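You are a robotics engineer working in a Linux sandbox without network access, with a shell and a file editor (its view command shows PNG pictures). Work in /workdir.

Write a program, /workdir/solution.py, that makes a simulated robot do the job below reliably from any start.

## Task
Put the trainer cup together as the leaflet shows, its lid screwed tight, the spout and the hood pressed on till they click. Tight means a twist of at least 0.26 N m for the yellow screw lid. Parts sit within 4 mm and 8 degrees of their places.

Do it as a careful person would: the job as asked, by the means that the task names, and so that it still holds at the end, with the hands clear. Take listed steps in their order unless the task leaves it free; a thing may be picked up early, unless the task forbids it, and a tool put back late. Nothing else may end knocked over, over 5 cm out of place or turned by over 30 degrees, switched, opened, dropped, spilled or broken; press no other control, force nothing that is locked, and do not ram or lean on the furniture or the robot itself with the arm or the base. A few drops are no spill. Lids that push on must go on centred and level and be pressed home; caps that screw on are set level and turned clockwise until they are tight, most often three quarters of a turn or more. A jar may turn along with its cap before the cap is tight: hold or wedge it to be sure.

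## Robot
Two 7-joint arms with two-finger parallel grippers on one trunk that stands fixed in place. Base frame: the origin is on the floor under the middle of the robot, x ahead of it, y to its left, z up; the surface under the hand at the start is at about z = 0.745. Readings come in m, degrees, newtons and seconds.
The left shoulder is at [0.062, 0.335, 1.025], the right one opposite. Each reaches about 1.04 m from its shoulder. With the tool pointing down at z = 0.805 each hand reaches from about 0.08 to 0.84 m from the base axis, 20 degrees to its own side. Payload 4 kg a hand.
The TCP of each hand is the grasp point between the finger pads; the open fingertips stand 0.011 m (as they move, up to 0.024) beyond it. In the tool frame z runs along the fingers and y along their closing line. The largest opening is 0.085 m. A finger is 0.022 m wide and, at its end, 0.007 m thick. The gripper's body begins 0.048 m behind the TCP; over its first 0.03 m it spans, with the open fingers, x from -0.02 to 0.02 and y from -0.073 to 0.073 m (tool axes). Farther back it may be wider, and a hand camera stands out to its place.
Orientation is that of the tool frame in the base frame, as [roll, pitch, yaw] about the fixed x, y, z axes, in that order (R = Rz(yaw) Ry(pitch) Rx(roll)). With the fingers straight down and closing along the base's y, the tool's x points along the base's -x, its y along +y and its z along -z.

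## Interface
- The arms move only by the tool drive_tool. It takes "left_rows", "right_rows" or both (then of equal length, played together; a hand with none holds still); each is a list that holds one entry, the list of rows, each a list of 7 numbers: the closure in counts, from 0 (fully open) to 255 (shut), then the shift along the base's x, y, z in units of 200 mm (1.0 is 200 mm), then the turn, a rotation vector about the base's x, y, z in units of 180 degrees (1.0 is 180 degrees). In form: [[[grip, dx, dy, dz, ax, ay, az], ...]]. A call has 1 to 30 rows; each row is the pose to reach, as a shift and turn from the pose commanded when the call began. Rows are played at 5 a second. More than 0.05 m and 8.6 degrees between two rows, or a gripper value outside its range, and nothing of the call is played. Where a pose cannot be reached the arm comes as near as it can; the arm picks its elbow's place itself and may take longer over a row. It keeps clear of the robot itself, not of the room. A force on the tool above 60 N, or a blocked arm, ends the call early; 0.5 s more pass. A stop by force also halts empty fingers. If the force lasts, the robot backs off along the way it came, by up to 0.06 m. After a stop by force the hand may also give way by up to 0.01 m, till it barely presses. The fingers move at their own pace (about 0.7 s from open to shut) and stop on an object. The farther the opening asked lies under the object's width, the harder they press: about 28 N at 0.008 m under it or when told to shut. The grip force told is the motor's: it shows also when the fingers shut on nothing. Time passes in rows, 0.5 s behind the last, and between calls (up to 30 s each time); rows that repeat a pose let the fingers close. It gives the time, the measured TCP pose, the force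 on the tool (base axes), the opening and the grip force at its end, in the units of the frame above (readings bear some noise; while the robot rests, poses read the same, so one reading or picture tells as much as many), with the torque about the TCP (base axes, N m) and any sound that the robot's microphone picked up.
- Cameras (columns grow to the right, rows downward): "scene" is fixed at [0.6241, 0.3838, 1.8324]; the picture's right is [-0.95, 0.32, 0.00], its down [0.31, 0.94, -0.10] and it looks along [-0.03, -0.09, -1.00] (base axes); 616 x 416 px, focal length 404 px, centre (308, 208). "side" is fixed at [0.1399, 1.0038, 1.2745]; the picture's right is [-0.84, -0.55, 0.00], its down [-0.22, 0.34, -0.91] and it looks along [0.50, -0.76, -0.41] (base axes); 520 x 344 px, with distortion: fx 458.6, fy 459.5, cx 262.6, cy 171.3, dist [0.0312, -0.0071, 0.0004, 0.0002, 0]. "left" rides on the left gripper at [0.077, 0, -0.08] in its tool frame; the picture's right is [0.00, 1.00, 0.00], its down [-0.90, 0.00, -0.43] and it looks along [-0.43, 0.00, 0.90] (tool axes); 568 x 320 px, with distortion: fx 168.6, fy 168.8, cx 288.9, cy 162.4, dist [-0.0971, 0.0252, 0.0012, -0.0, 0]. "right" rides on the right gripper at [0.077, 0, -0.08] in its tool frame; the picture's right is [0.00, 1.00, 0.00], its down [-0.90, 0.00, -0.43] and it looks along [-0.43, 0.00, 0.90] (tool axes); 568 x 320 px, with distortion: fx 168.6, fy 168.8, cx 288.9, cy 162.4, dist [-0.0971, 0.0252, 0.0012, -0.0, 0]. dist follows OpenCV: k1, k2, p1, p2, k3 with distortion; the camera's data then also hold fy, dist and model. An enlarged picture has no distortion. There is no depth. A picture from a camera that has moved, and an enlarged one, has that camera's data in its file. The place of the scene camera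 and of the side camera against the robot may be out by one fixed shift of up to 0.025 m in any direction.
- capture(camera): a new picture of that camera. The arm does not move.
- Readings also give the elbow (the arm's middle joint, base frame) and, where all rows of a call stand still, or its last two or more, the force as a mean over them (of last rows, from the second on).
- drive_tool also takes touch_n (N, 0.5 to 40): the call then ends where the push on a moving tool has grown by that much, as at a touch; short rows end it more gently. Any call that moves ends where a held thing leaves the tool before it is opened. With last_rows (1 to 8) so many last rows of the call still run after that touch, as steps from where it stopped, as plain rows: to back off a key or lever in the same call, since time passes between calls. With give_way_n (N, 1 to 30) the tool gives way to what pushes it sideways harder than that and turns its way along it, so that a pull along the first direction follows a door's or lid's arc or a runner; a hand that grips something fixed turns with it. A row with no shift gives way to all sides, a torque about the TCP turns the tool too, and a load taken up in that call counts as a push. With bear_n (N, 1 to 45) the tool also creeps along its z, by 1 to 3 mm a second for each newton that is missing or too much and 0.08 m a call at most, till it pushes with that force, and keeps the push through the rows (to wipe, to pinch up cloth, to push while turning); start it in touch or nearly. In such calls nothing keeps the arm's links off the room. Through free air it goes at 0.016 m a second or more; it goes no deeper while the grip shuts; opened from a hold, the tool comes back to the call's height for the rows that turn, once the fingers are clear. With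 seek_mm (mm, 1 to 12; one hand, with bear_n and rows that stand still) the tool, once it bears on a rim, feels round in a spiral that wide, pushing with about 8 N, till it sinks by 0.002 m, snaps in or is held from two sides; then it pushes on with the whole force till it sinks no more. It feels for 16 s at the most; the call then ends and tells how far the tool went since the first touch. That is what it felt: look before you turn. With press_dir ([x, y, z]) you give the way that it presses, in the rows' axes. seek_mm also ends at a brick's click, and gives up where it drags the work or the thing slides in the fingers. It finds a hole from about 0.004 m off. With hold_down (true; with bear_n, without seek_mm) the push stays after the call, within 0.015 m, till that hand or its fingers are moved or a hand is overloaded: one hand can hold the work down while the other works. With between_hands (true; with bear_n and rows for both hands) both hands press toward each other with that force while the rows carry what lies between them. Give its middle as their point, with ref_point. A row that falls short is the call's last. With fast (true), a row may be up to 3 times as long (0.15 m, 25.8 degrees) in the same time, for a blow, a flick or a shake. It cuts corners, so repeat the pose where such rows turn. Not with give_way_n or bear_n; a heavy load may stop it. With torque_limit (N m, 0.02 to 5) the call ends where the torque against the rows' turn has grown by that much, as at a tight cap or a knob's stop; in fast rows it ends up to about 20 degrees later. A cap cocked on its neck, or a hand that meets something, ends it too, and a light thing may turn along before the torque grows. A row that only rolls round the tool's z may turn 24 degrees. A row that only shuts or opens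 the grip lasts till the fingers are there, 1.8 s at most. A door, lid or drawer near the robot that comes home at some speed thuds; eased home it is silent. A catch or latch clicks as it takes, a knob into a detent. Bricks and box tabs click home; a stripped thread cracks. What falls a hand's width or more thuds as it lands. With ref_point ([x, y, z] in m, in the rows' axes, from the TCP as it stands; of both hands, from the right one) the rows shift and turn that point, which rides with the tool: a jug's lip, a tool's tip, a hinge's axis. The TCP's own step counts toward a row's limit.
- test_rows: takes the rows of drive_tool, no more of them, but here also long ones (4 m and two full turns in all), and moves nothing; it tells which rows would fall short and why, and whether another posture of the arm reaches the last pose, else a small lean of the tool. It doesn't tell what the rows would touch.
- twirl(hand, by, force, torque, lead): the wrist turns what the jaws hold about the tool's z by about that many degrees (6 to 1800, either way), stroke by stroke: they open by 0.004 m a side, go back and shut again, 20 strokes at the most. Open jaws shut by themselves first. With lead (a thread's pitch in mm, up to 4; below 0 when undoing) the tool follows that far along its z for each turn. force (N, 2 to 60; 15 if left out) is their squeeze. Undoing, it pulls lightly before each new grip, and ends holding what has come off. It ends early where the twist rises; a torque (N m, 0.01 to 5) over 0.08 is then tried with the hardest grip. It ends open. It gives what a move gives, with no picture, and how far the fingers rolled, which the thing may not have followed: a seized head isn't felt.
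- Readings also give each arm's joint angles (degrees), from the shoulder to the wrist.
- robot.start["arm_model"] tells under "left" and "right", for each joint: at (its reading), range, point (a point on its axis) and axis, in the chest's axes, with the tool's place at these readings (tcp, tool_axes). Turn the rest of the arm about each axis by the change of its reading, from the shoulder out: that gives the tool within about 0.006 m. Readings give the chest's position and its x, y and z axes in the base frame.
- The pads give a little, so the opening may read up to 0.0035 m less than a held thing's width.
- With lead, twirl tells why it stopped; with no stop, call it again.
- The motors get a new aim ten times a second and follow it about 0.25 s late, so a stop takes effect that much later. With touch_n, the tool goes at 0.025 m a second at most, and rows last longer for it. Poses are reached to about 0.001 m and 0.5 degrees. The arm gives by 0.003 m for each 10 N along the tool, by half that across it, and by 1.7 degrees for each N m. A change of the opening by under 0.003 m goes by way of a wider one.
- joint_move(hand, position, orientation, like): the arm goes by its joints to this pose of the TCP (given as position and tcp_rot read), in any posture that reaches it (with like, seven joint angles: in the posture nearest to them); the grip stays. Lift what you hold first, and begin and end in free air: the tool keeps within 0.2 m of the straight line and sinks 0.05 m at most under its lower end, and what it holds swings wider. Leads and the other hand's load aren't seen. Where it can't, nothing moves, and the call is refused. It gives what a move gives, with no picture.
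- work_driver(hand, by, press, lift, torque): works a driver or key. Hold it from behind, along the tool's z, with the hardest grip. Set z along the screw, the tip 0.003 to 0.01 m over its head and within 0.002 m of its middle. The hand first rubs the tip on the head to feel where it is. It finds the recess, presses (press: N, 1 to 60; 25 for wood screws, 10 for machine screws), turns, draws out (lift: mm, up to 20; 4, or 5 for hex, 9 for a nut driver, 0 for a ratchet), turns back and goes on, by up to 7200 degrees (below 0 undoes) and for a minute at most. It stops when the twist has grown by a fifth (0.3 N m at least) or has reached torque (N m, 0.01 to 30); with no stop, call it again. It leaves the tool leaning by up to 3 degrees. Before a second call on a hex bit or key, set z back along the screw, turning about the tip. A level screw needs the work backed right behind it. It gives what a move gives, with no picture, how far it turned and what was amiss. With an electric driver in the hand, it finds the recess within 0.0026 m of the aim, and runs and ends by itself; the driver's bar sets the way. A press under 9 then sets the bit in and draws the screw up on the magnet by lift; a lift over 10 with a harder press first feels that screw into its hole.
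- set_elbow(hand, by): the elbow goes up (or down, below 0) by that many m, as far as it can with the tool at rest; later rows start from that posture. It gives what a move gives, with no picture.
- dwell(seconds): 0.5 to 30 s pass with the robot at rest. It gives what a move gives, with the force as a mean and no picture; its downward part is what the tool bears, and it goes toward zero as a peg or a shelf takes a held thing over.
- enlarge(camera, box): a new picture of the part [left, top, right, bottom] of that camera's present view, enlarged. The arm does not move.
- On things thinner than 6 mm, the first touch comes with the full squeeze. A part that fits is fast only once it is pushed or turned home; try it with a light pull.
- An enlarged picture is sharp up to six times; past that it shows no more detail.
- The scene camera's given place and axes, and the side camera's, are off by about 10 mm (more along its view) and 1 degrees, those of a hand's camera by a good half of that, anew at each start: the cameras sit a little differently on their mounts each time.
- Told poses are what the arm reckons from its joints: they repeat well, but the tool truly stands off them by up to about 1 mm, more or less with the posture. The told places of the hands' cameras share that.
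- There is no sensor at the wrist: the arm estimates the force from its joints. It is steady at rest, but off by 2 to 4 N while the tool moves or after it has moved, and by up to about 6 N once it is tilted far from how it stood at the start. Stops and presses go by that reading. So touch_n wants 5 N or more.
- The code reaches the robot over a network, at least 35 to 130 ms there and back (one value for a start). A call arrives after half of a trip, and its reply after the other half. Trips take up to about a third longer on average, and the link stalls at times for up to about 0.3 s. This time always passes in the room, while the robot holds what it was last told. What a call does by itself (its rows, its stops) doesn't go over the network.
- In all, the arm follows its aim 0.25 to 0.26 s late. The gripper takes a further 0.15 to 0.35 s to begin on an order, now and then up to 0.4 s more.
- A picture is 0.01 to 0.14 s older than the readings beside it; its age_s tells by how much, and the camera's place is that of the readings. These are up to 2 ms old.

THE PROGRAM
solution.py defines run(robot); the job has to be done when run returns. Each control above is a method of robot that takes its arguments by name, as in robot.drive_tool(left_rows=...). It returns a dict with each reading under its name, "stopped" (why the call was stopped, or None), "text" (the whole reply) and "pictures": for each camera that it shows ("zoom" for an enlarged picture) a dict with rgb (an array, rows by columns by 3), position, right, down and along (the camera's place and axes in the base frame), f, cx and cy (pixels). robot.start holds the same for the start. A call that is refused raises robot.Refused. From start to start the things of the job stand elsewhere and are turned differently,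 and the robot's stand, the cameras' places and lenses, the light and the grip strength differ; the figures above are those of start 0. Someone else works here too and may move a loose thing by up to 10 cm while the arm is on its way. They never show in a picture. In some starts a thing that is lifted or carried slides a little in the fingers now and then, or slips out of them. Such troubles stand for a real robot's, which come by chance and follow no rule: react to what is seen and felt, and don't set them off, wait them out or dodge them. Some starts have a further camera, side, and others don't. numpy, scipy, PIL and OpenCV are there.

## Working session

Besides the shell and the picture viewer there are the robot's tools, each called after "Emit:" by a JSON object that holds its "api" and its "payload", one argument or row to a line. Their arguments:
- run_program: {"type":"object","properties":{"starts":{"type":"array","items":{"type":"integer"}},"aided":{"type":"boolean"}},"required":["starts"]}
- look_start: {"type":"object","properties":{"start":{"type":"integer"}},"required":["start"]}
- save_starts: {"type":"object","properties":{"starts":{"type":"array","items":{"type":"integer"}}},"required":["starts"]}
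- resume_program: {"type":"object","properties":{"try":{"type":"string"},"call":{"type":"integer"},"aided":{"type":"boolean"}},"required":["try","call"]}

Start 0 reads:
clock: 0.0
left_position: [0.4238, 0.4321, 1.1273]
left_tcp_rot: [180.0, 0.1, 179.9]
left_ft_force: [0.0, 0.0, 0.0]
left_torque: [0.0, 0.0, 0.0]
left_opening: 0.0853
left_gripper_force: 0.2
left_joint angles: [19.1, 9.6, 43.0, 83.2, -6.5, 89.7, -156.4]
left_elbow: [0.132, 0.3119, 1.439]
right_position: [0.3761, 0.0121, 1.045]
right_tcp_rot: [179.9, 0.0, 180.0]
right_ft_force: [0.0, 0.0, 0.0]
right_torque: [0.0, 0.0, 0.0]
right_opening: 0.0853
right_gripper_force: 0.0
right_joint angles: [49.3, 21.8, 3.3, 79.3, -1.3, 78.8, 134.0]
right_elbow: [0.166, -0.2151, 1.4149]
chest position: [0.0001, -0.0001, 1.0247]
chest axes: [[1.0, 0.0, 0.0], [0.0, 1.0, 0.0], [0.0, 0.0, 1.0]]
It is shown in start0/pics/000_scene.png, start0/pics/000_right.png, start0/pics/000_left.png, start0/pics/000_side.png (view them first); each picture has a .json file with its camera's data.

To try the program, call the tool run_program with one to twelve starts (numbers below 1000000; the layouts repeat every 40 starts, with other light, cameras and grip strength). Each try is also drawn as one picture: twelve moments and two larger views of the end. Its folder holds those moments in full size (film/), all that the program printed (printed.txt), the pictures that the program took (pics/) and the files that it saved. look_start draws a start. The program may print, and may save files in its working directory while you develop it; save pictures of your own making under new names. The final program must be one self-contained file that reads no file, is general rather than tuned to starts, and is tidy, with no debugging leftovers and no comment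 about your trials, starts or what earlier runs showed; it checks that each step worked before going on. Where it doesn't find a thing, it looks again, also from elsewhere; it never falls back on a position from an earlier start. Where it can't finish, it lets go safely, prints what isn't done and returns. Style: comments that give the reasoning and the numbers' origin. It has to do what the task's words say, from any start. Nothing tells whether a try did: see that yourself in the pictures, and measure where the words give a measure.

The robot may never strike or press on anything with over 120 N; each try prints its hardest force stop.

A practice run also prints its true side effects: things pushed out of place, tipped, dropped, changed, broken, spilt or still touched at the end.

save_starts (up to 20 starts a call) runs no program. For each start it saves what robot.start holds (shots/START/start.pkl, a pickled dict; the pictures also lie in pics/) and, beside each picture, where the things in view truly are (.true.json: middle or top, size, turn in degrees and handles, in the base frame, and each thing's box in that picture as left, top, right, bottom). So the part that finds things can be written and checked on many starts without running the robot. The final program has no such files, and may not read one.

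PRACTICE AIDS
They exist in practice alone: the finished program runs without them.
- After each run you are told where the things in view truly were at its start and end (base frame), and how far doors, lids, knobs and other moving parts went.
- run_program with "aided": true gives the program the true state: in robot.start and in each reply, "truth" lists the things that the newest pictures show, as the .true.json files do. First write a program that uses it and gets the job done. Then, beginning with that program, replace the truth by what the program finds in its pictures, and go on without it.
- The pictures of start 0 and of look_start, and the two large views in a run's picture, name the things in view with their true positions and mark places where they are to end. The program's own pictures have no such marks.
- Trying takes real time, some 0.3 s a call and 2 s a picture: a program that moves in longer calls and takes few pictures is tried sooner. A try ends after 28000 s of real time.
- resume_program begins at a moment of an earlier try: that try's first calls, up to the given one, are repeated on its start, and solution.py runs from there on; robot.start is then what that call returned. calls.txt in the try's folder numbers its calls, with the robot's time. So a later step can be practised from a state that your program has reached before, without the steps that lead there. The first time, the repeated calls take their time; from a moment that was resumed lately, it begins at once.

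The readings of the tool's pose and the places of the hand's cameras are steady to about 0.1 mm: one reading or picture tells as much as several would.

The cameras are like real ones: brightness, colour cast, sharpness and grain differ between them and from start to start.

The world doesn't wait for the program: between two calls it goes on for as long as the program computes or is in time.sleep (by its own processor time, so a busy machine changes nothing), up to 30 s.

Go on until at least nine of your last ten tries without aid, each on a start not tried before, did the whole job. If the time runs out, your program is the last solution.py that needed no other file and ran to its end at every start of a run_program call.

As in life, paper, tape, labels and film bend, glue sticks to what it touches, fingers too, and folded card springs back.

```bash
cd /workdir; ls -laR . | head -60; for f in start0/pics/*.json; do echo $f; cat $f; echo; done; nproc; free -g; python3 -c "import cv2, scipy, numpy; print(cv2.__version__, scipy.__version__, numpy.__version__)"; pip list 2>/dev/null
```

```text
.:
total 16
drwxr-xr-x  4 agent agent 4096 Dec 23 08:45 .
drwxr-xr-x 22 root  root  4096 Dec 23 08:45 ..
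drwxr-xr-x  2 agent agent 4096 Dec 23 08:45 pics
drwxr-xr-x  3 agent agent 4096 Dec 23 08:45 start0

./pics:
total 8
drwxr-xr-x 2 agent agent 4096 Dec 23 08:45 .
drwxr-xr-x 4 agent agent 4096 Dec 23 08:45 ..

./start0:
total 12
drwxr-xr-x 3 agent agent 4096 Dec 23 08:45 .
drwxr-xr-x 4 agent agent 4096 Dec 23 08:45 ..
drwxr-xr-x 2 agent agent 4096 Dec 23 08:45 pics

./start0/pics:
total 1252
drwxr-xr-x 2 agent agent   4096 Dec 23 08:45 .
drwxr-xr-x 3 agent agent   4096 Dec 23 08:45 ..
-rw-r--r-- 1 agent agent    270 Jan  1  1970 000_left.json
-rw-r--r-- 1 agent agent 269030 Jan  1  1970 000_left.png
-rw-r--r-- 1 agent agent    270 Jan  1  1970 000_right.json
-rw-r--r-- 1 agent agent 272622 Jan  1  1970 000_right.png
-rw-r--r-- 1 agent agent    198 Jan  1  1970 000_scene.json
-rw-r--r-- 1 agent agent 441969 Jan  1  1970 000_scene.png
-rw-r--r-- 1 agent agent    276 Jan  1  1970 000_side.json
-rw-r--r-- 1 agent agent 268607 Jan  1  1970 000_side.png
start0/pics/000_left.json
{"position": [0.3462, 0.4323, 1.2081], "right": [0.0022, 1.0, 0.0008], "down": [0.902, -0.0023, 0.4319], "along": [0.4319, -0.0002, -0.902], "f": 168.6, "cx": 288.9, "cy": 162.4, "fy": 168.8, "dist": [-0.0971, 0.0252, 0.0012, -0.0, 0], "model": "radial", "age_s": 0.095}
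start0/pics/000_right.json
{"position": [0.2999, 0.0124, 1.1246], "right": [0.0012, 1.0, 0.001], "down": [0.9023, -0.0015, 0.4312], "along": [0.4312, 0.0003, -0.9023], "f": 168.6, "cx": 288.9, "cy": 162.4, "fy": 168.8, "dist": [-0.0971, 0.0252, 0.0012, -0.0, 0], "model": "radial", "age_s": 0.082}
start0/pics/000_scene.json
{"position": [0.6241, 0.3838, 1.8324], "right": [-0.9487, 0.3161, 0.0], "down": [0.3147, 0.9444, -0.0952], "along": [-0.0301, -0.0903, -0.9955], "f": 404.1, "cx": 308.0, "cy": 208.0, "age_s": 0.077}
start0/pics/000_side.json
{"position": [0.1399, 1.0038, 1.2745], "right": [-0.8371, -0.5471, 0.0], "down": [-0.2247, 0.3438, -0.9118], "along": [0.4988, -0.7632, -0.4107], "f": 458.6, "cx": 262.6, "cy": 171.3, "fy": 459.5, "dist": [0.0312, -0.0071, 0.0004, 0.0002, 0], "model": "radial", "age_s": 0.08}
2
               total        used        free      shared  buff/cache   available
Mem:               3           0           3           0           0           3
Swap:              0           0           0
4.12.0 1.16.1 2.3.5
```

View /workdir/start0/pics/000_scene.png

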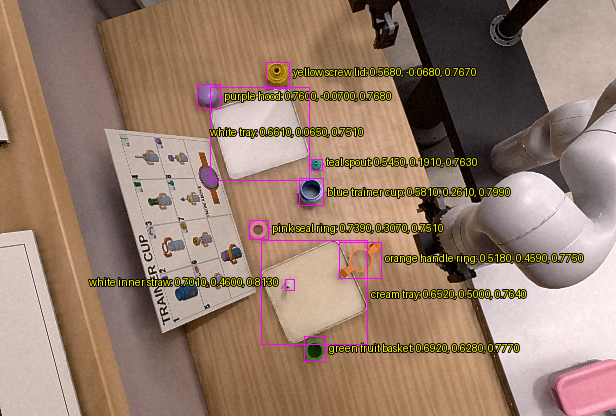

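View /workdir/start0/pics/000_right.png

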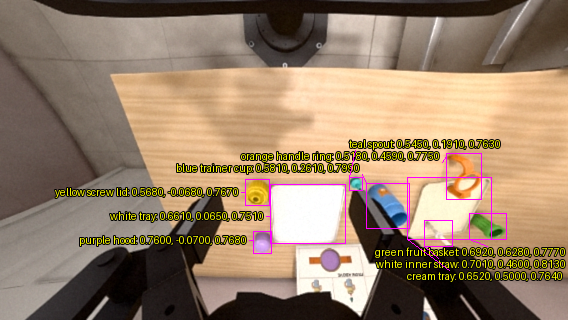

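View /workdir/start0/pics/000_left.png

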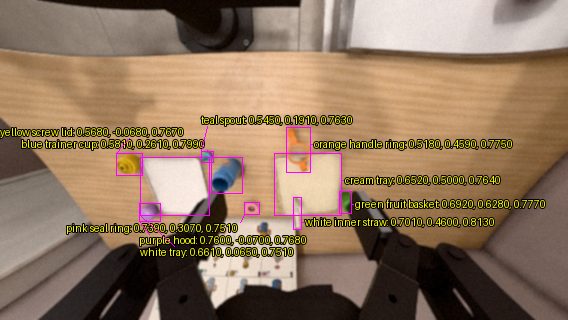

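View /workdir/start0/pics/000_side.png

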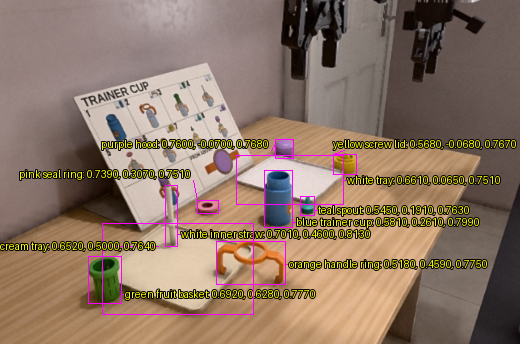

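Emit:
{"api": "save_starts", "payload": {
  "starts": [0,1,2,3,4,5,6,7,8,9,10,11,12,13,14,15,16,17,18,19]
}}

```text
shots/0: start.pkl, pics/000_scene.true.json, pics/000_right.true.json, pics/000_left.true.json, pics/000_side.true.json
shots/1: start.pkl, pics/000_scene.true.json, pics/000_right.true.json, pics/000_left.true.json, pics/000_side.true.json
shots/2: start.pkl, pics/000_scene.true.json, pics/000_right.true.json, pics/000_left.true.json, pics/000_side.true.json
shots/3: start.pkl, pics/000_scene.true.json, pics/000_right.true.json, pics/000_left.true.json, pics/000_side.true.json
shots/4: start.pkl, pics/000_scene.true.json, pics/000_right.true.json, pics/000_left.true.json, pics/000_side.true.json
shots/5: start.pkl, pics/000_scene.true.json, pics/000_right.true.json, pics/000_left.true.json, pics/000_side.true.json
shots/6: start.pkl, pics/000_scene.true.json, pics/000_right.true.json, pics/000_left.true.json, pics/000_side.true.json
shots/7: start.pkl, pics/000_scene.true.json, pics/000_right.true.json, pics/000_left.true.json, pics/000_side.true.json
shots/8: start.pkl, pics/000_scene.true.json, pics/000_right.true.json, pics/000_left.true.json, pics/000_side.true.json
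shots/9: start.pkl, pics/000_scene.true.json, pics/000_right.true.json, pics/000_left.true.json, pics/000_side.true.json
shots/10: start.pkl, pics/000_scene.true.json, pics/000_right.true.json, pics/000_left.true.json, pics/000_side.true.json
shots/11: start.pkl, pics/000_scene.true.json, pics/000_right.true.json, pics/000_left.true.json, pics/000_side.true.json
shots/12: start.pkl, pics/000_scene.true.json, pics/000_right.true.json, pics/000_left.true.json, pics/000_side.true.json
shots/13: start.pkl, pics/000_scene.true.json, pics/000_right.true.json, pics/000_left.true.json, pics/000_side.true.json
shots/14: start.pkl, pics/000_scene.true.json, pics/000_right.true.json, pics/000_left.true.json, pics/000_side.true.json
shots/15: start.pkl, pics/000_scene.true.json, pics/000_right.true.json, pics/000_left.true.json, pics/000_side.true.json
shots/16: start.pkl, pics/000_scene.true.json, pics/000_right.true.json, pics/000_left.true.json, pics/000_side.true.json
shots/17: start.pkl, pics/000_scene.true.json, pics/000_right.true.json, pics/000_left.true.json, pics/000_side.true.json
shots/18: start.pkl, pics/000_scene.true.json, pics/000_right.true.json, pics/000_left.true.json, pics/000_side.true.json
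shots/19: start.pkl, pics/000_scene.true.json, pics/000_right.true.json, pics/000_left.true.json, pics/000_side.true.json
```

Emit:
{"api": "look_start", "payload": {
  "start": 1
}}

```text
clock: 0.0
left_position: [0.4266, 0.3371, 1.0983]
left_tcp_rot: [-180.0, 0.2, -180.0]
left_ft_force: [0.0, 0.0, 0.0]
left_torque: [0.0, 0.0, 0.0]
left_opening: 0.0851
left_gripper_force: 0.0
left_joint angles: [-55.9, 35.2, -96.5, 87.4, 35.3, 95.7, 142.1]
left_elbow: [0.1829, 0.5339, 1.3719]
right_position: [0.455, -0.0648, 1.0957]
right_tcp_rot: [180.0, 0.1, -179.9]
right_ft_force: [0.0, 0.0, 0.0]
right_torque: [0.0, 0.0, 0.0]
right_opening: 0.0851
right_gripper_force: 0.0
right_joint angles: [27.0, 23.1, -11.1, 68.7, 4.4, 88.6, 142.7]
right_elbow: [0.2087, -0.26, 1.412]
chest position: [0.0001, -0.0, 1.0248]
chest axes: [[1.0, 0.0004, 0.0], [-0.0004, 1.0, 0.0], [0.0, 0.0, 1.0]]
pictures: runs/002_start1/pics/000_scene.png, runs/002_start1/pics/000_right.png, runs/002_start1/pics/000_left.png, runs/002_start1/pics/000_side.png
```

```bash
cd /workdir; ls -R shots/0; cat shots/0/pics/000_scene.true.json; echo; python3 -c "
import pickle
s=pickle.load(open('shots/0/start.pkl','rb'))
for k,v in s.items():
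    if k=='pictures':
        for c,p in v.items(): print(c,{a:(b if a!='rgb' else b.shape) for a,b in p.items()})
    else: print(k,repr(v)[:3000])
"
```

```text
shots/0:
pics
start.pkl

shots/0/pics:
000_left.json
000_left.png
000_left.true.json
000_right.json
000_right.png
000_right.true.json
000_scene.json
000_scene.png
000_scene.true.json
000_side.json
000_side.png
000_side.true.json
{"time_s": 0.0, "things": [{"name": "blue trainer cup", "centre": [0.581, 0.261, 0.799], "size": [0.058, 0.058, 0.108], "yaw": -79.0, "tilt": 0, "foot_top_z": [0.745, 0.853], "box": [299, 178, 323, 205]}, {"name": "orange handle ring", "centre": [0.518, 0.459, 0.775], "size": [0.12, 0.06, 0.056], "yaw": -159.0, "tilt": 2, "foot_top_z": [0.745, 0.806], "box": [339, 242, 381, 278]}, {"name": "green fruit basket", "centre": [0.692, 0.628, 0.777], "size": [0.048, 0.048, 0.063], "yaw": 35.0, "tilt": 0, "foot_top_z": [0.745, 0.808], "box": [304, 336, 325, 361]}, {"name": "white inner straw", "centre": [0.701, 0.46, 0.813], "size": [0.024, 0.024, 0.129], "yaw": 96.0, "tilt": 0, "foot_top_z": [0.749, 0.878], "box": [285, 279, 294, 290]}, {"name": "pink seal ring", "centre": [0.739, 0.307, 0.751], "size": [0.048, 0.048, 0.012], "yaw": -123.0, "tilt": 0, "foot_top_z": [0.745, 0.757], "box": [249, 220, 268, 239]}, {"name": "yellow screw lid", "centre": [0.568, -0.068, 0.767], "size": [0.059, 0.059, 0.044], "yaw": -116.0, "tilt": 0, "foot_top_z": [0.745, 0.789], "box": [266, 62, 289, 88]}, {"name": "teal spout", "centre": [0.545, 0.191, 0.763], "size": [0.029, 0.028, 0.036], "yaw": -129.0, "tilt": 0, "foot_top_z": [0.745, 0.781], "box": [311, 159, 322, 170]}, {"name": "purple hood", "centre": [0.76, -0.07, 0.768], "size": [0.054, 0.054, 0.046], "yaw": -130.0, "tilt": 0, "foot_top_z": [0.745, 0.791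], "box": [197, 84, 220, 108]}, {"name": "white tray", "centre": [0.661, 0.065, 0.751], "size": [0.2, 0.22, 0.012], "yaw": -90.0, "tilt": 0, "foot_top_z": [0.745, 0.757], "box": [210, 87, 309, 180]}, {"name": "cream tray", "centre": [0.652, 0.5, 0.764], "size": [0.2, 0.22, 0.039], "yaw": -84.0, "tilt": 0, "foot_top_z": [0.745, 0.784], "box": [261, 240, 367, 344]}]}
stopped None
text 'clock: 0.0\nleft_position: [0.4238, 0.4321, 1.1273]\nleft_tcp_rot: [180.0, 0.1, 179.9]\nleft_ft_force: [0.0, 0.0, 0.0]\nleft_torque: [0.0, 0.0, 0.0]\nleft_opening: 0.0853\nleft_gripper_force: 0.2\nleft_joint angles: [19.1, 9.6, 43.0, 83.2, -6.5, 89.7, -156.4]\nleft_elbow: [0.132, 0.3119, 1.439]\nright_position: [0.3761, 0.0121, 1.045]\nright_tcp_rot: [179.9, 0.0, 180.0]\nright_ft_force: [0.0, 0.0, 0.0]\nright_torque: [0.0, 0.0, 0.0]\nright_opening: 0.0853\nright_gripper_force: 0.0\nright_joint angles: [49.3, 21.8, 3.3, 79.3, -1.3, 78.8, 134.0]\nright_elbow: [0.166, -0.2151, 1.4149]\nchest position: [0.0001, -0.0001, 1.0247]\nchest axes: [[1.0, 0.0, 0.0], [0.0, 1.0, 0.0], [0.0, 0.0, 1.0]]'
clock 0.0
left_position [0.4238, 0.4321, 1.1273]
left_tcp_rot [180.0, 0.1, 179.9]
left_ft_force [0.0, 0.0, 0.0]
left_torque [0.0, 0.0, 0.0]
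left_opening 0.0853
left_gripper_force 0.2
left_joint angles [19.1, 9.6, 43.0, 83.2, -6.5, 89.7, -156.4]
left_elbow [0.132, 0.3119, 1.439]
right_position [0.3761, 0.0121, 1.045]
right_tcp_rot [179.9, 0.0, 180.0]
right_ft_force [0.0, 0.0, 0.0]
right_torque [0.0, 0.0, 0.0]
right_opening 0.0853
right_gripper_force 0.0
right_joint angles [49.3, 21.8, 3.3, 79.3, -1.3, 78.8, 134.0]
right_elbow [0.166, -0.2151, 1.4149]
chest position [0.0001, -0.0001, 1.0247]
chest axes [[1.0, 0.0, 0.0], [0.0, 1.0, 0.0], [0.0, 0.0, 1.0]]
scene {'position': array([0.6241, 0.3838, 1.8324]), 'right': array([-0.9487,  0.3161,  0.    ]), 'down': array([ 0.3147,  0.9444, -0.0952]), 'along': array([-0.0301, -0.0903, -0.9955]), 'f': 404.1, 'cx': 308.0, 'cy': 208.0, 'age_s': 0.077, 'rgb': (416, 616, 3)}
right {'position': array([0.2999, 0.0124, 1.1246]), 'right': array([0.0012, 1.    , 0.001 ]), 'down': array([ 0.9023, -0.0015,  0.4312]), 'along': array([ 4.312e-01,  3.000e-04, -9.023e-01]), 'f': 168.6, 'cx': 288.9, 'cy': 162.4, 'fy': 168.8, 'dist': array([-0.0971,  0.0252,  0.0012, -0.    ,  0.    ]), 'model': 'radial', 'age_s': 0.082, 'rgb': (320, 568, 3)}
left {'position': array([0.3462, 0.4323, 1.2081]), 'right': array([2.2e-03, 1.0e+00, 8.0e-04]), 'down': array([ 0.902 , -0.0023,  0.4319]), 'along': array([ 4.319e-01, -2.000e-04, -9.020e-01]), 'f': 168.6, 'cx': 288.9, 'cy': 162.4, 'fy': 168.8, 'dist': array([-0.0971,  0.0252,  0.0012, -0.    ,  0.    ]), 'model': 'radial', 'age_s': 0.095, 'rgb': (320, 568, 3)}
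side {'position': array([0.1399, 1.0038, 1.2745]), 'right': array([-0.8371, -0.5471,  0.    ]), 'down': array([-0.2247,  0.3438, -0.9118]), 'along': array([ 0.4988, -0.7632, -0.4107]), 'f': 458.6, 'cx': 262.6, 'cy': 171.3, 'fy': 459.5, 'dist': array([ 0.0312, -0.0071,  0.0004,  0.0002,  0.    ]), 'model': 'radial', 'age_s': 0.08, 'rgb': (344, 520, 3)}
arm_model {'left': {'at': [19.1, 9.56, 43.0, 83.25, -6.49, 89.66, -156.41], 'range': [[-175.0, 175.0], [-126.0, 126.0], [-175.0, 175.0], [2.0, 145.0], [-175.0, 175.0], [-117.0, 117.0], [-175.0, 175.0]], 'point': [[0.06, 0.33, -0.1284], [0.0618, 0.3351, 0.0], [0.0969, 0.3297, 0.2075], [0.1324, 0.3124, 0.4142], [0.326, 0.3898, 0.4125], [0.4232, 0.4319, 0.412], [0.4235, 0.4319, 0.2445]], 'axis': [[0.0, 0.0, -1.0], [0.3273, 0.9449, 0.0], [0.157, -0.0544, 0.9861], [-0.3961, 0.9112, 0.1133], [0.9169, 0.3991, -0.0047], [-0.3991, 0.9169, 0.0002], [0.001, 0.0006, -1.0]], 'slides': [False, False, False, False, False, False, False], 'tcp': [0.4236, 0.432, 0.1025], 'tool_axes': [[-1.0, 0.0011, -0.001], [0.0011, 1.0, 0.0006], [0.001, 0.0006, -1.0]]}, 'right': {'at': [49.28, 21.81, 3.3, 79.32, -1.28, 78.83, 134.02], 'range': [[-175.0, 175.0], [-126.0, 126.0], [-175.0, 175.0], [2.0, 145.0], [-175.0, 175.0], [-117.0, 117.0], [-175.0, 175.0]], 'point': [[0.06, -0.33, -0.1284], [0.0641, -0.3335, 0.0], [0.1199, -0.2784, 0.1953], [0.1663, -0.2147, 0.3905], [0.3038, -0.0633, 0.3502], [0.3759, 0.0116, 0.3298], [0.3759, 0.0119, 0.1624]], 'axis': [[0.0, 0.0, 1.0], [-0.7579, 0.6523, 0.0], [-0.2424, -0.2817, -0.9284], [-0.7218, 0.6918, -0.0214], [-0.6819, -0.7056, 0.1925], [-0.719, 0.695, 0.0005], [-0.0005, -0.0012, 1.0]], 'slides': [False, False, False, False, False, False, False], 'tcp': [0.376, 0.0121, 0.0203], 'tool_axes': [[-1.0, 0.0001, -0.0005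], [0.0001, 1.0, 0.0012], [0.0005, 0.0012, -1.0]]}}
```

View /workdir/runs/002_start1/pics/000_scene.png

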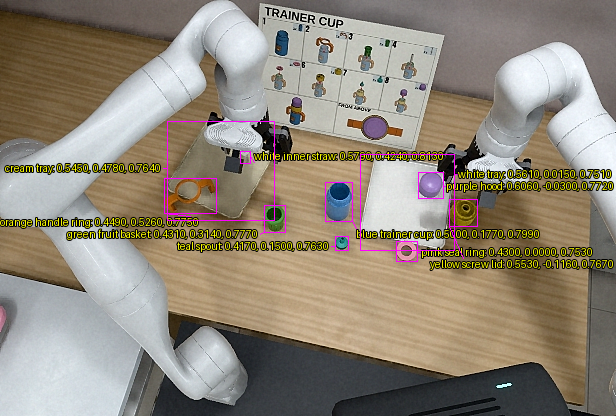

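View /workdir/runs/002_start1/pics/000_side.png

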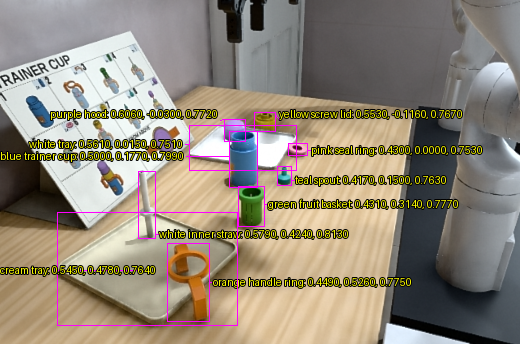

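Emit:
{"api": "save_starts", "payload": {
  "starts": [20,21,22,23,24,25,26,27,28,29,30,31,32,33,34,35,36,37,38,39]
}}

```text
shots/20: start.pkl, pics/000_scene.true.json, pics/000_right.true.json, pics/000_left.true.json, pics/000_side.true.json
shots/21: start.pkl, pics/000_scene.true.json, pics/000_right.true.json, pics/000_left.true.json, pics/000_side.true.json
shots/22: start.pkl, pics/000_scene.true.json, pics/000_right.true.json, pics/000_left.true.json, pics/000_side.true.json
shots/23: start.pkl, pics/000_scene.true.json, pics/000_right.true.json, pics/000_left.true.json, pics/000_side.true.json
shots/24: start.pkl, pics/000_scene.true.json, pics/000_right.true.json, pics/000_left.true.json, pics/000_side.true.json
shots/25: start.pkl, pics/000_scene.true.json, pics/000_right.true.json, pics/000_left.true.json, pics/000_side.true.json
shots/26: start.pkl, pics/000_scene.true.json, pics/000_right.true.json, pics/000_left.true.json, pics/000_side.true.json
shots/27: start.pkl, pics/000_scene.true.json, pics/000_right.true.json, pics/000_left.true.json, pics/000_side.true.json
shots/28: start.pkl, pics/000_scene.true.json, pics/000_right.true.json, pics/000_left.true.json, pics/000_side.true.json
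shots/29: start.pkl, pics/000_scene.true.json, pics/000_right.true.json, pics/000_left.true.json, pics/000_side.true.json
shots/30: start.pkl, pics/000_scene.true.json, pics/000_right.true.json, pics/000_left.true.json, pics/000_side.true.json
shots/31: start.pkl, pics/000_scene.true.json, pics/000_right.true.json, pics/000_left.true.json, pics/000_side.true.json
shots/32: start.pkl, pics/000_scene.true.json, pics/000_right.true.json, pics/000_left.true.json, pics/000_side.true.json
shots/33: start.pkl, pics/000_scene.true.json, pics/000_right.true.json, pics/000_left.true.json, pics/000_side.true.json
shots/34: start.pkl, pics/000_scene.true.json, pics/000_right.true.json, pics/000_left.true.json, pics/000_side.true.json
shots/35: start.pkl, pics/000_scene.true.json, pics/000_right.true.json, pics/000_left.true.json, pics/000_side.true.json
shots/36: start.pkl, pics/000_scene.true.json, pics/000_right.true.json, pics/000_left.true.json, pics/000_side.true.json
shots/37: start.pkl, pics/000_scene.true.json, pics/000_right.true.json, pics/000_left.true.json, pics/000_side.true.json
shots/38: start.pkl, pics/000_scene.true.json, pics/000_right.true.json, pics/000_left.true.json, pics/000_side.true.json
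shots/39: start.pkl, pics/000_scene.true.json, pics/000_right.true.json, pics/000_left.true.json, pics/000_side.true.json
```

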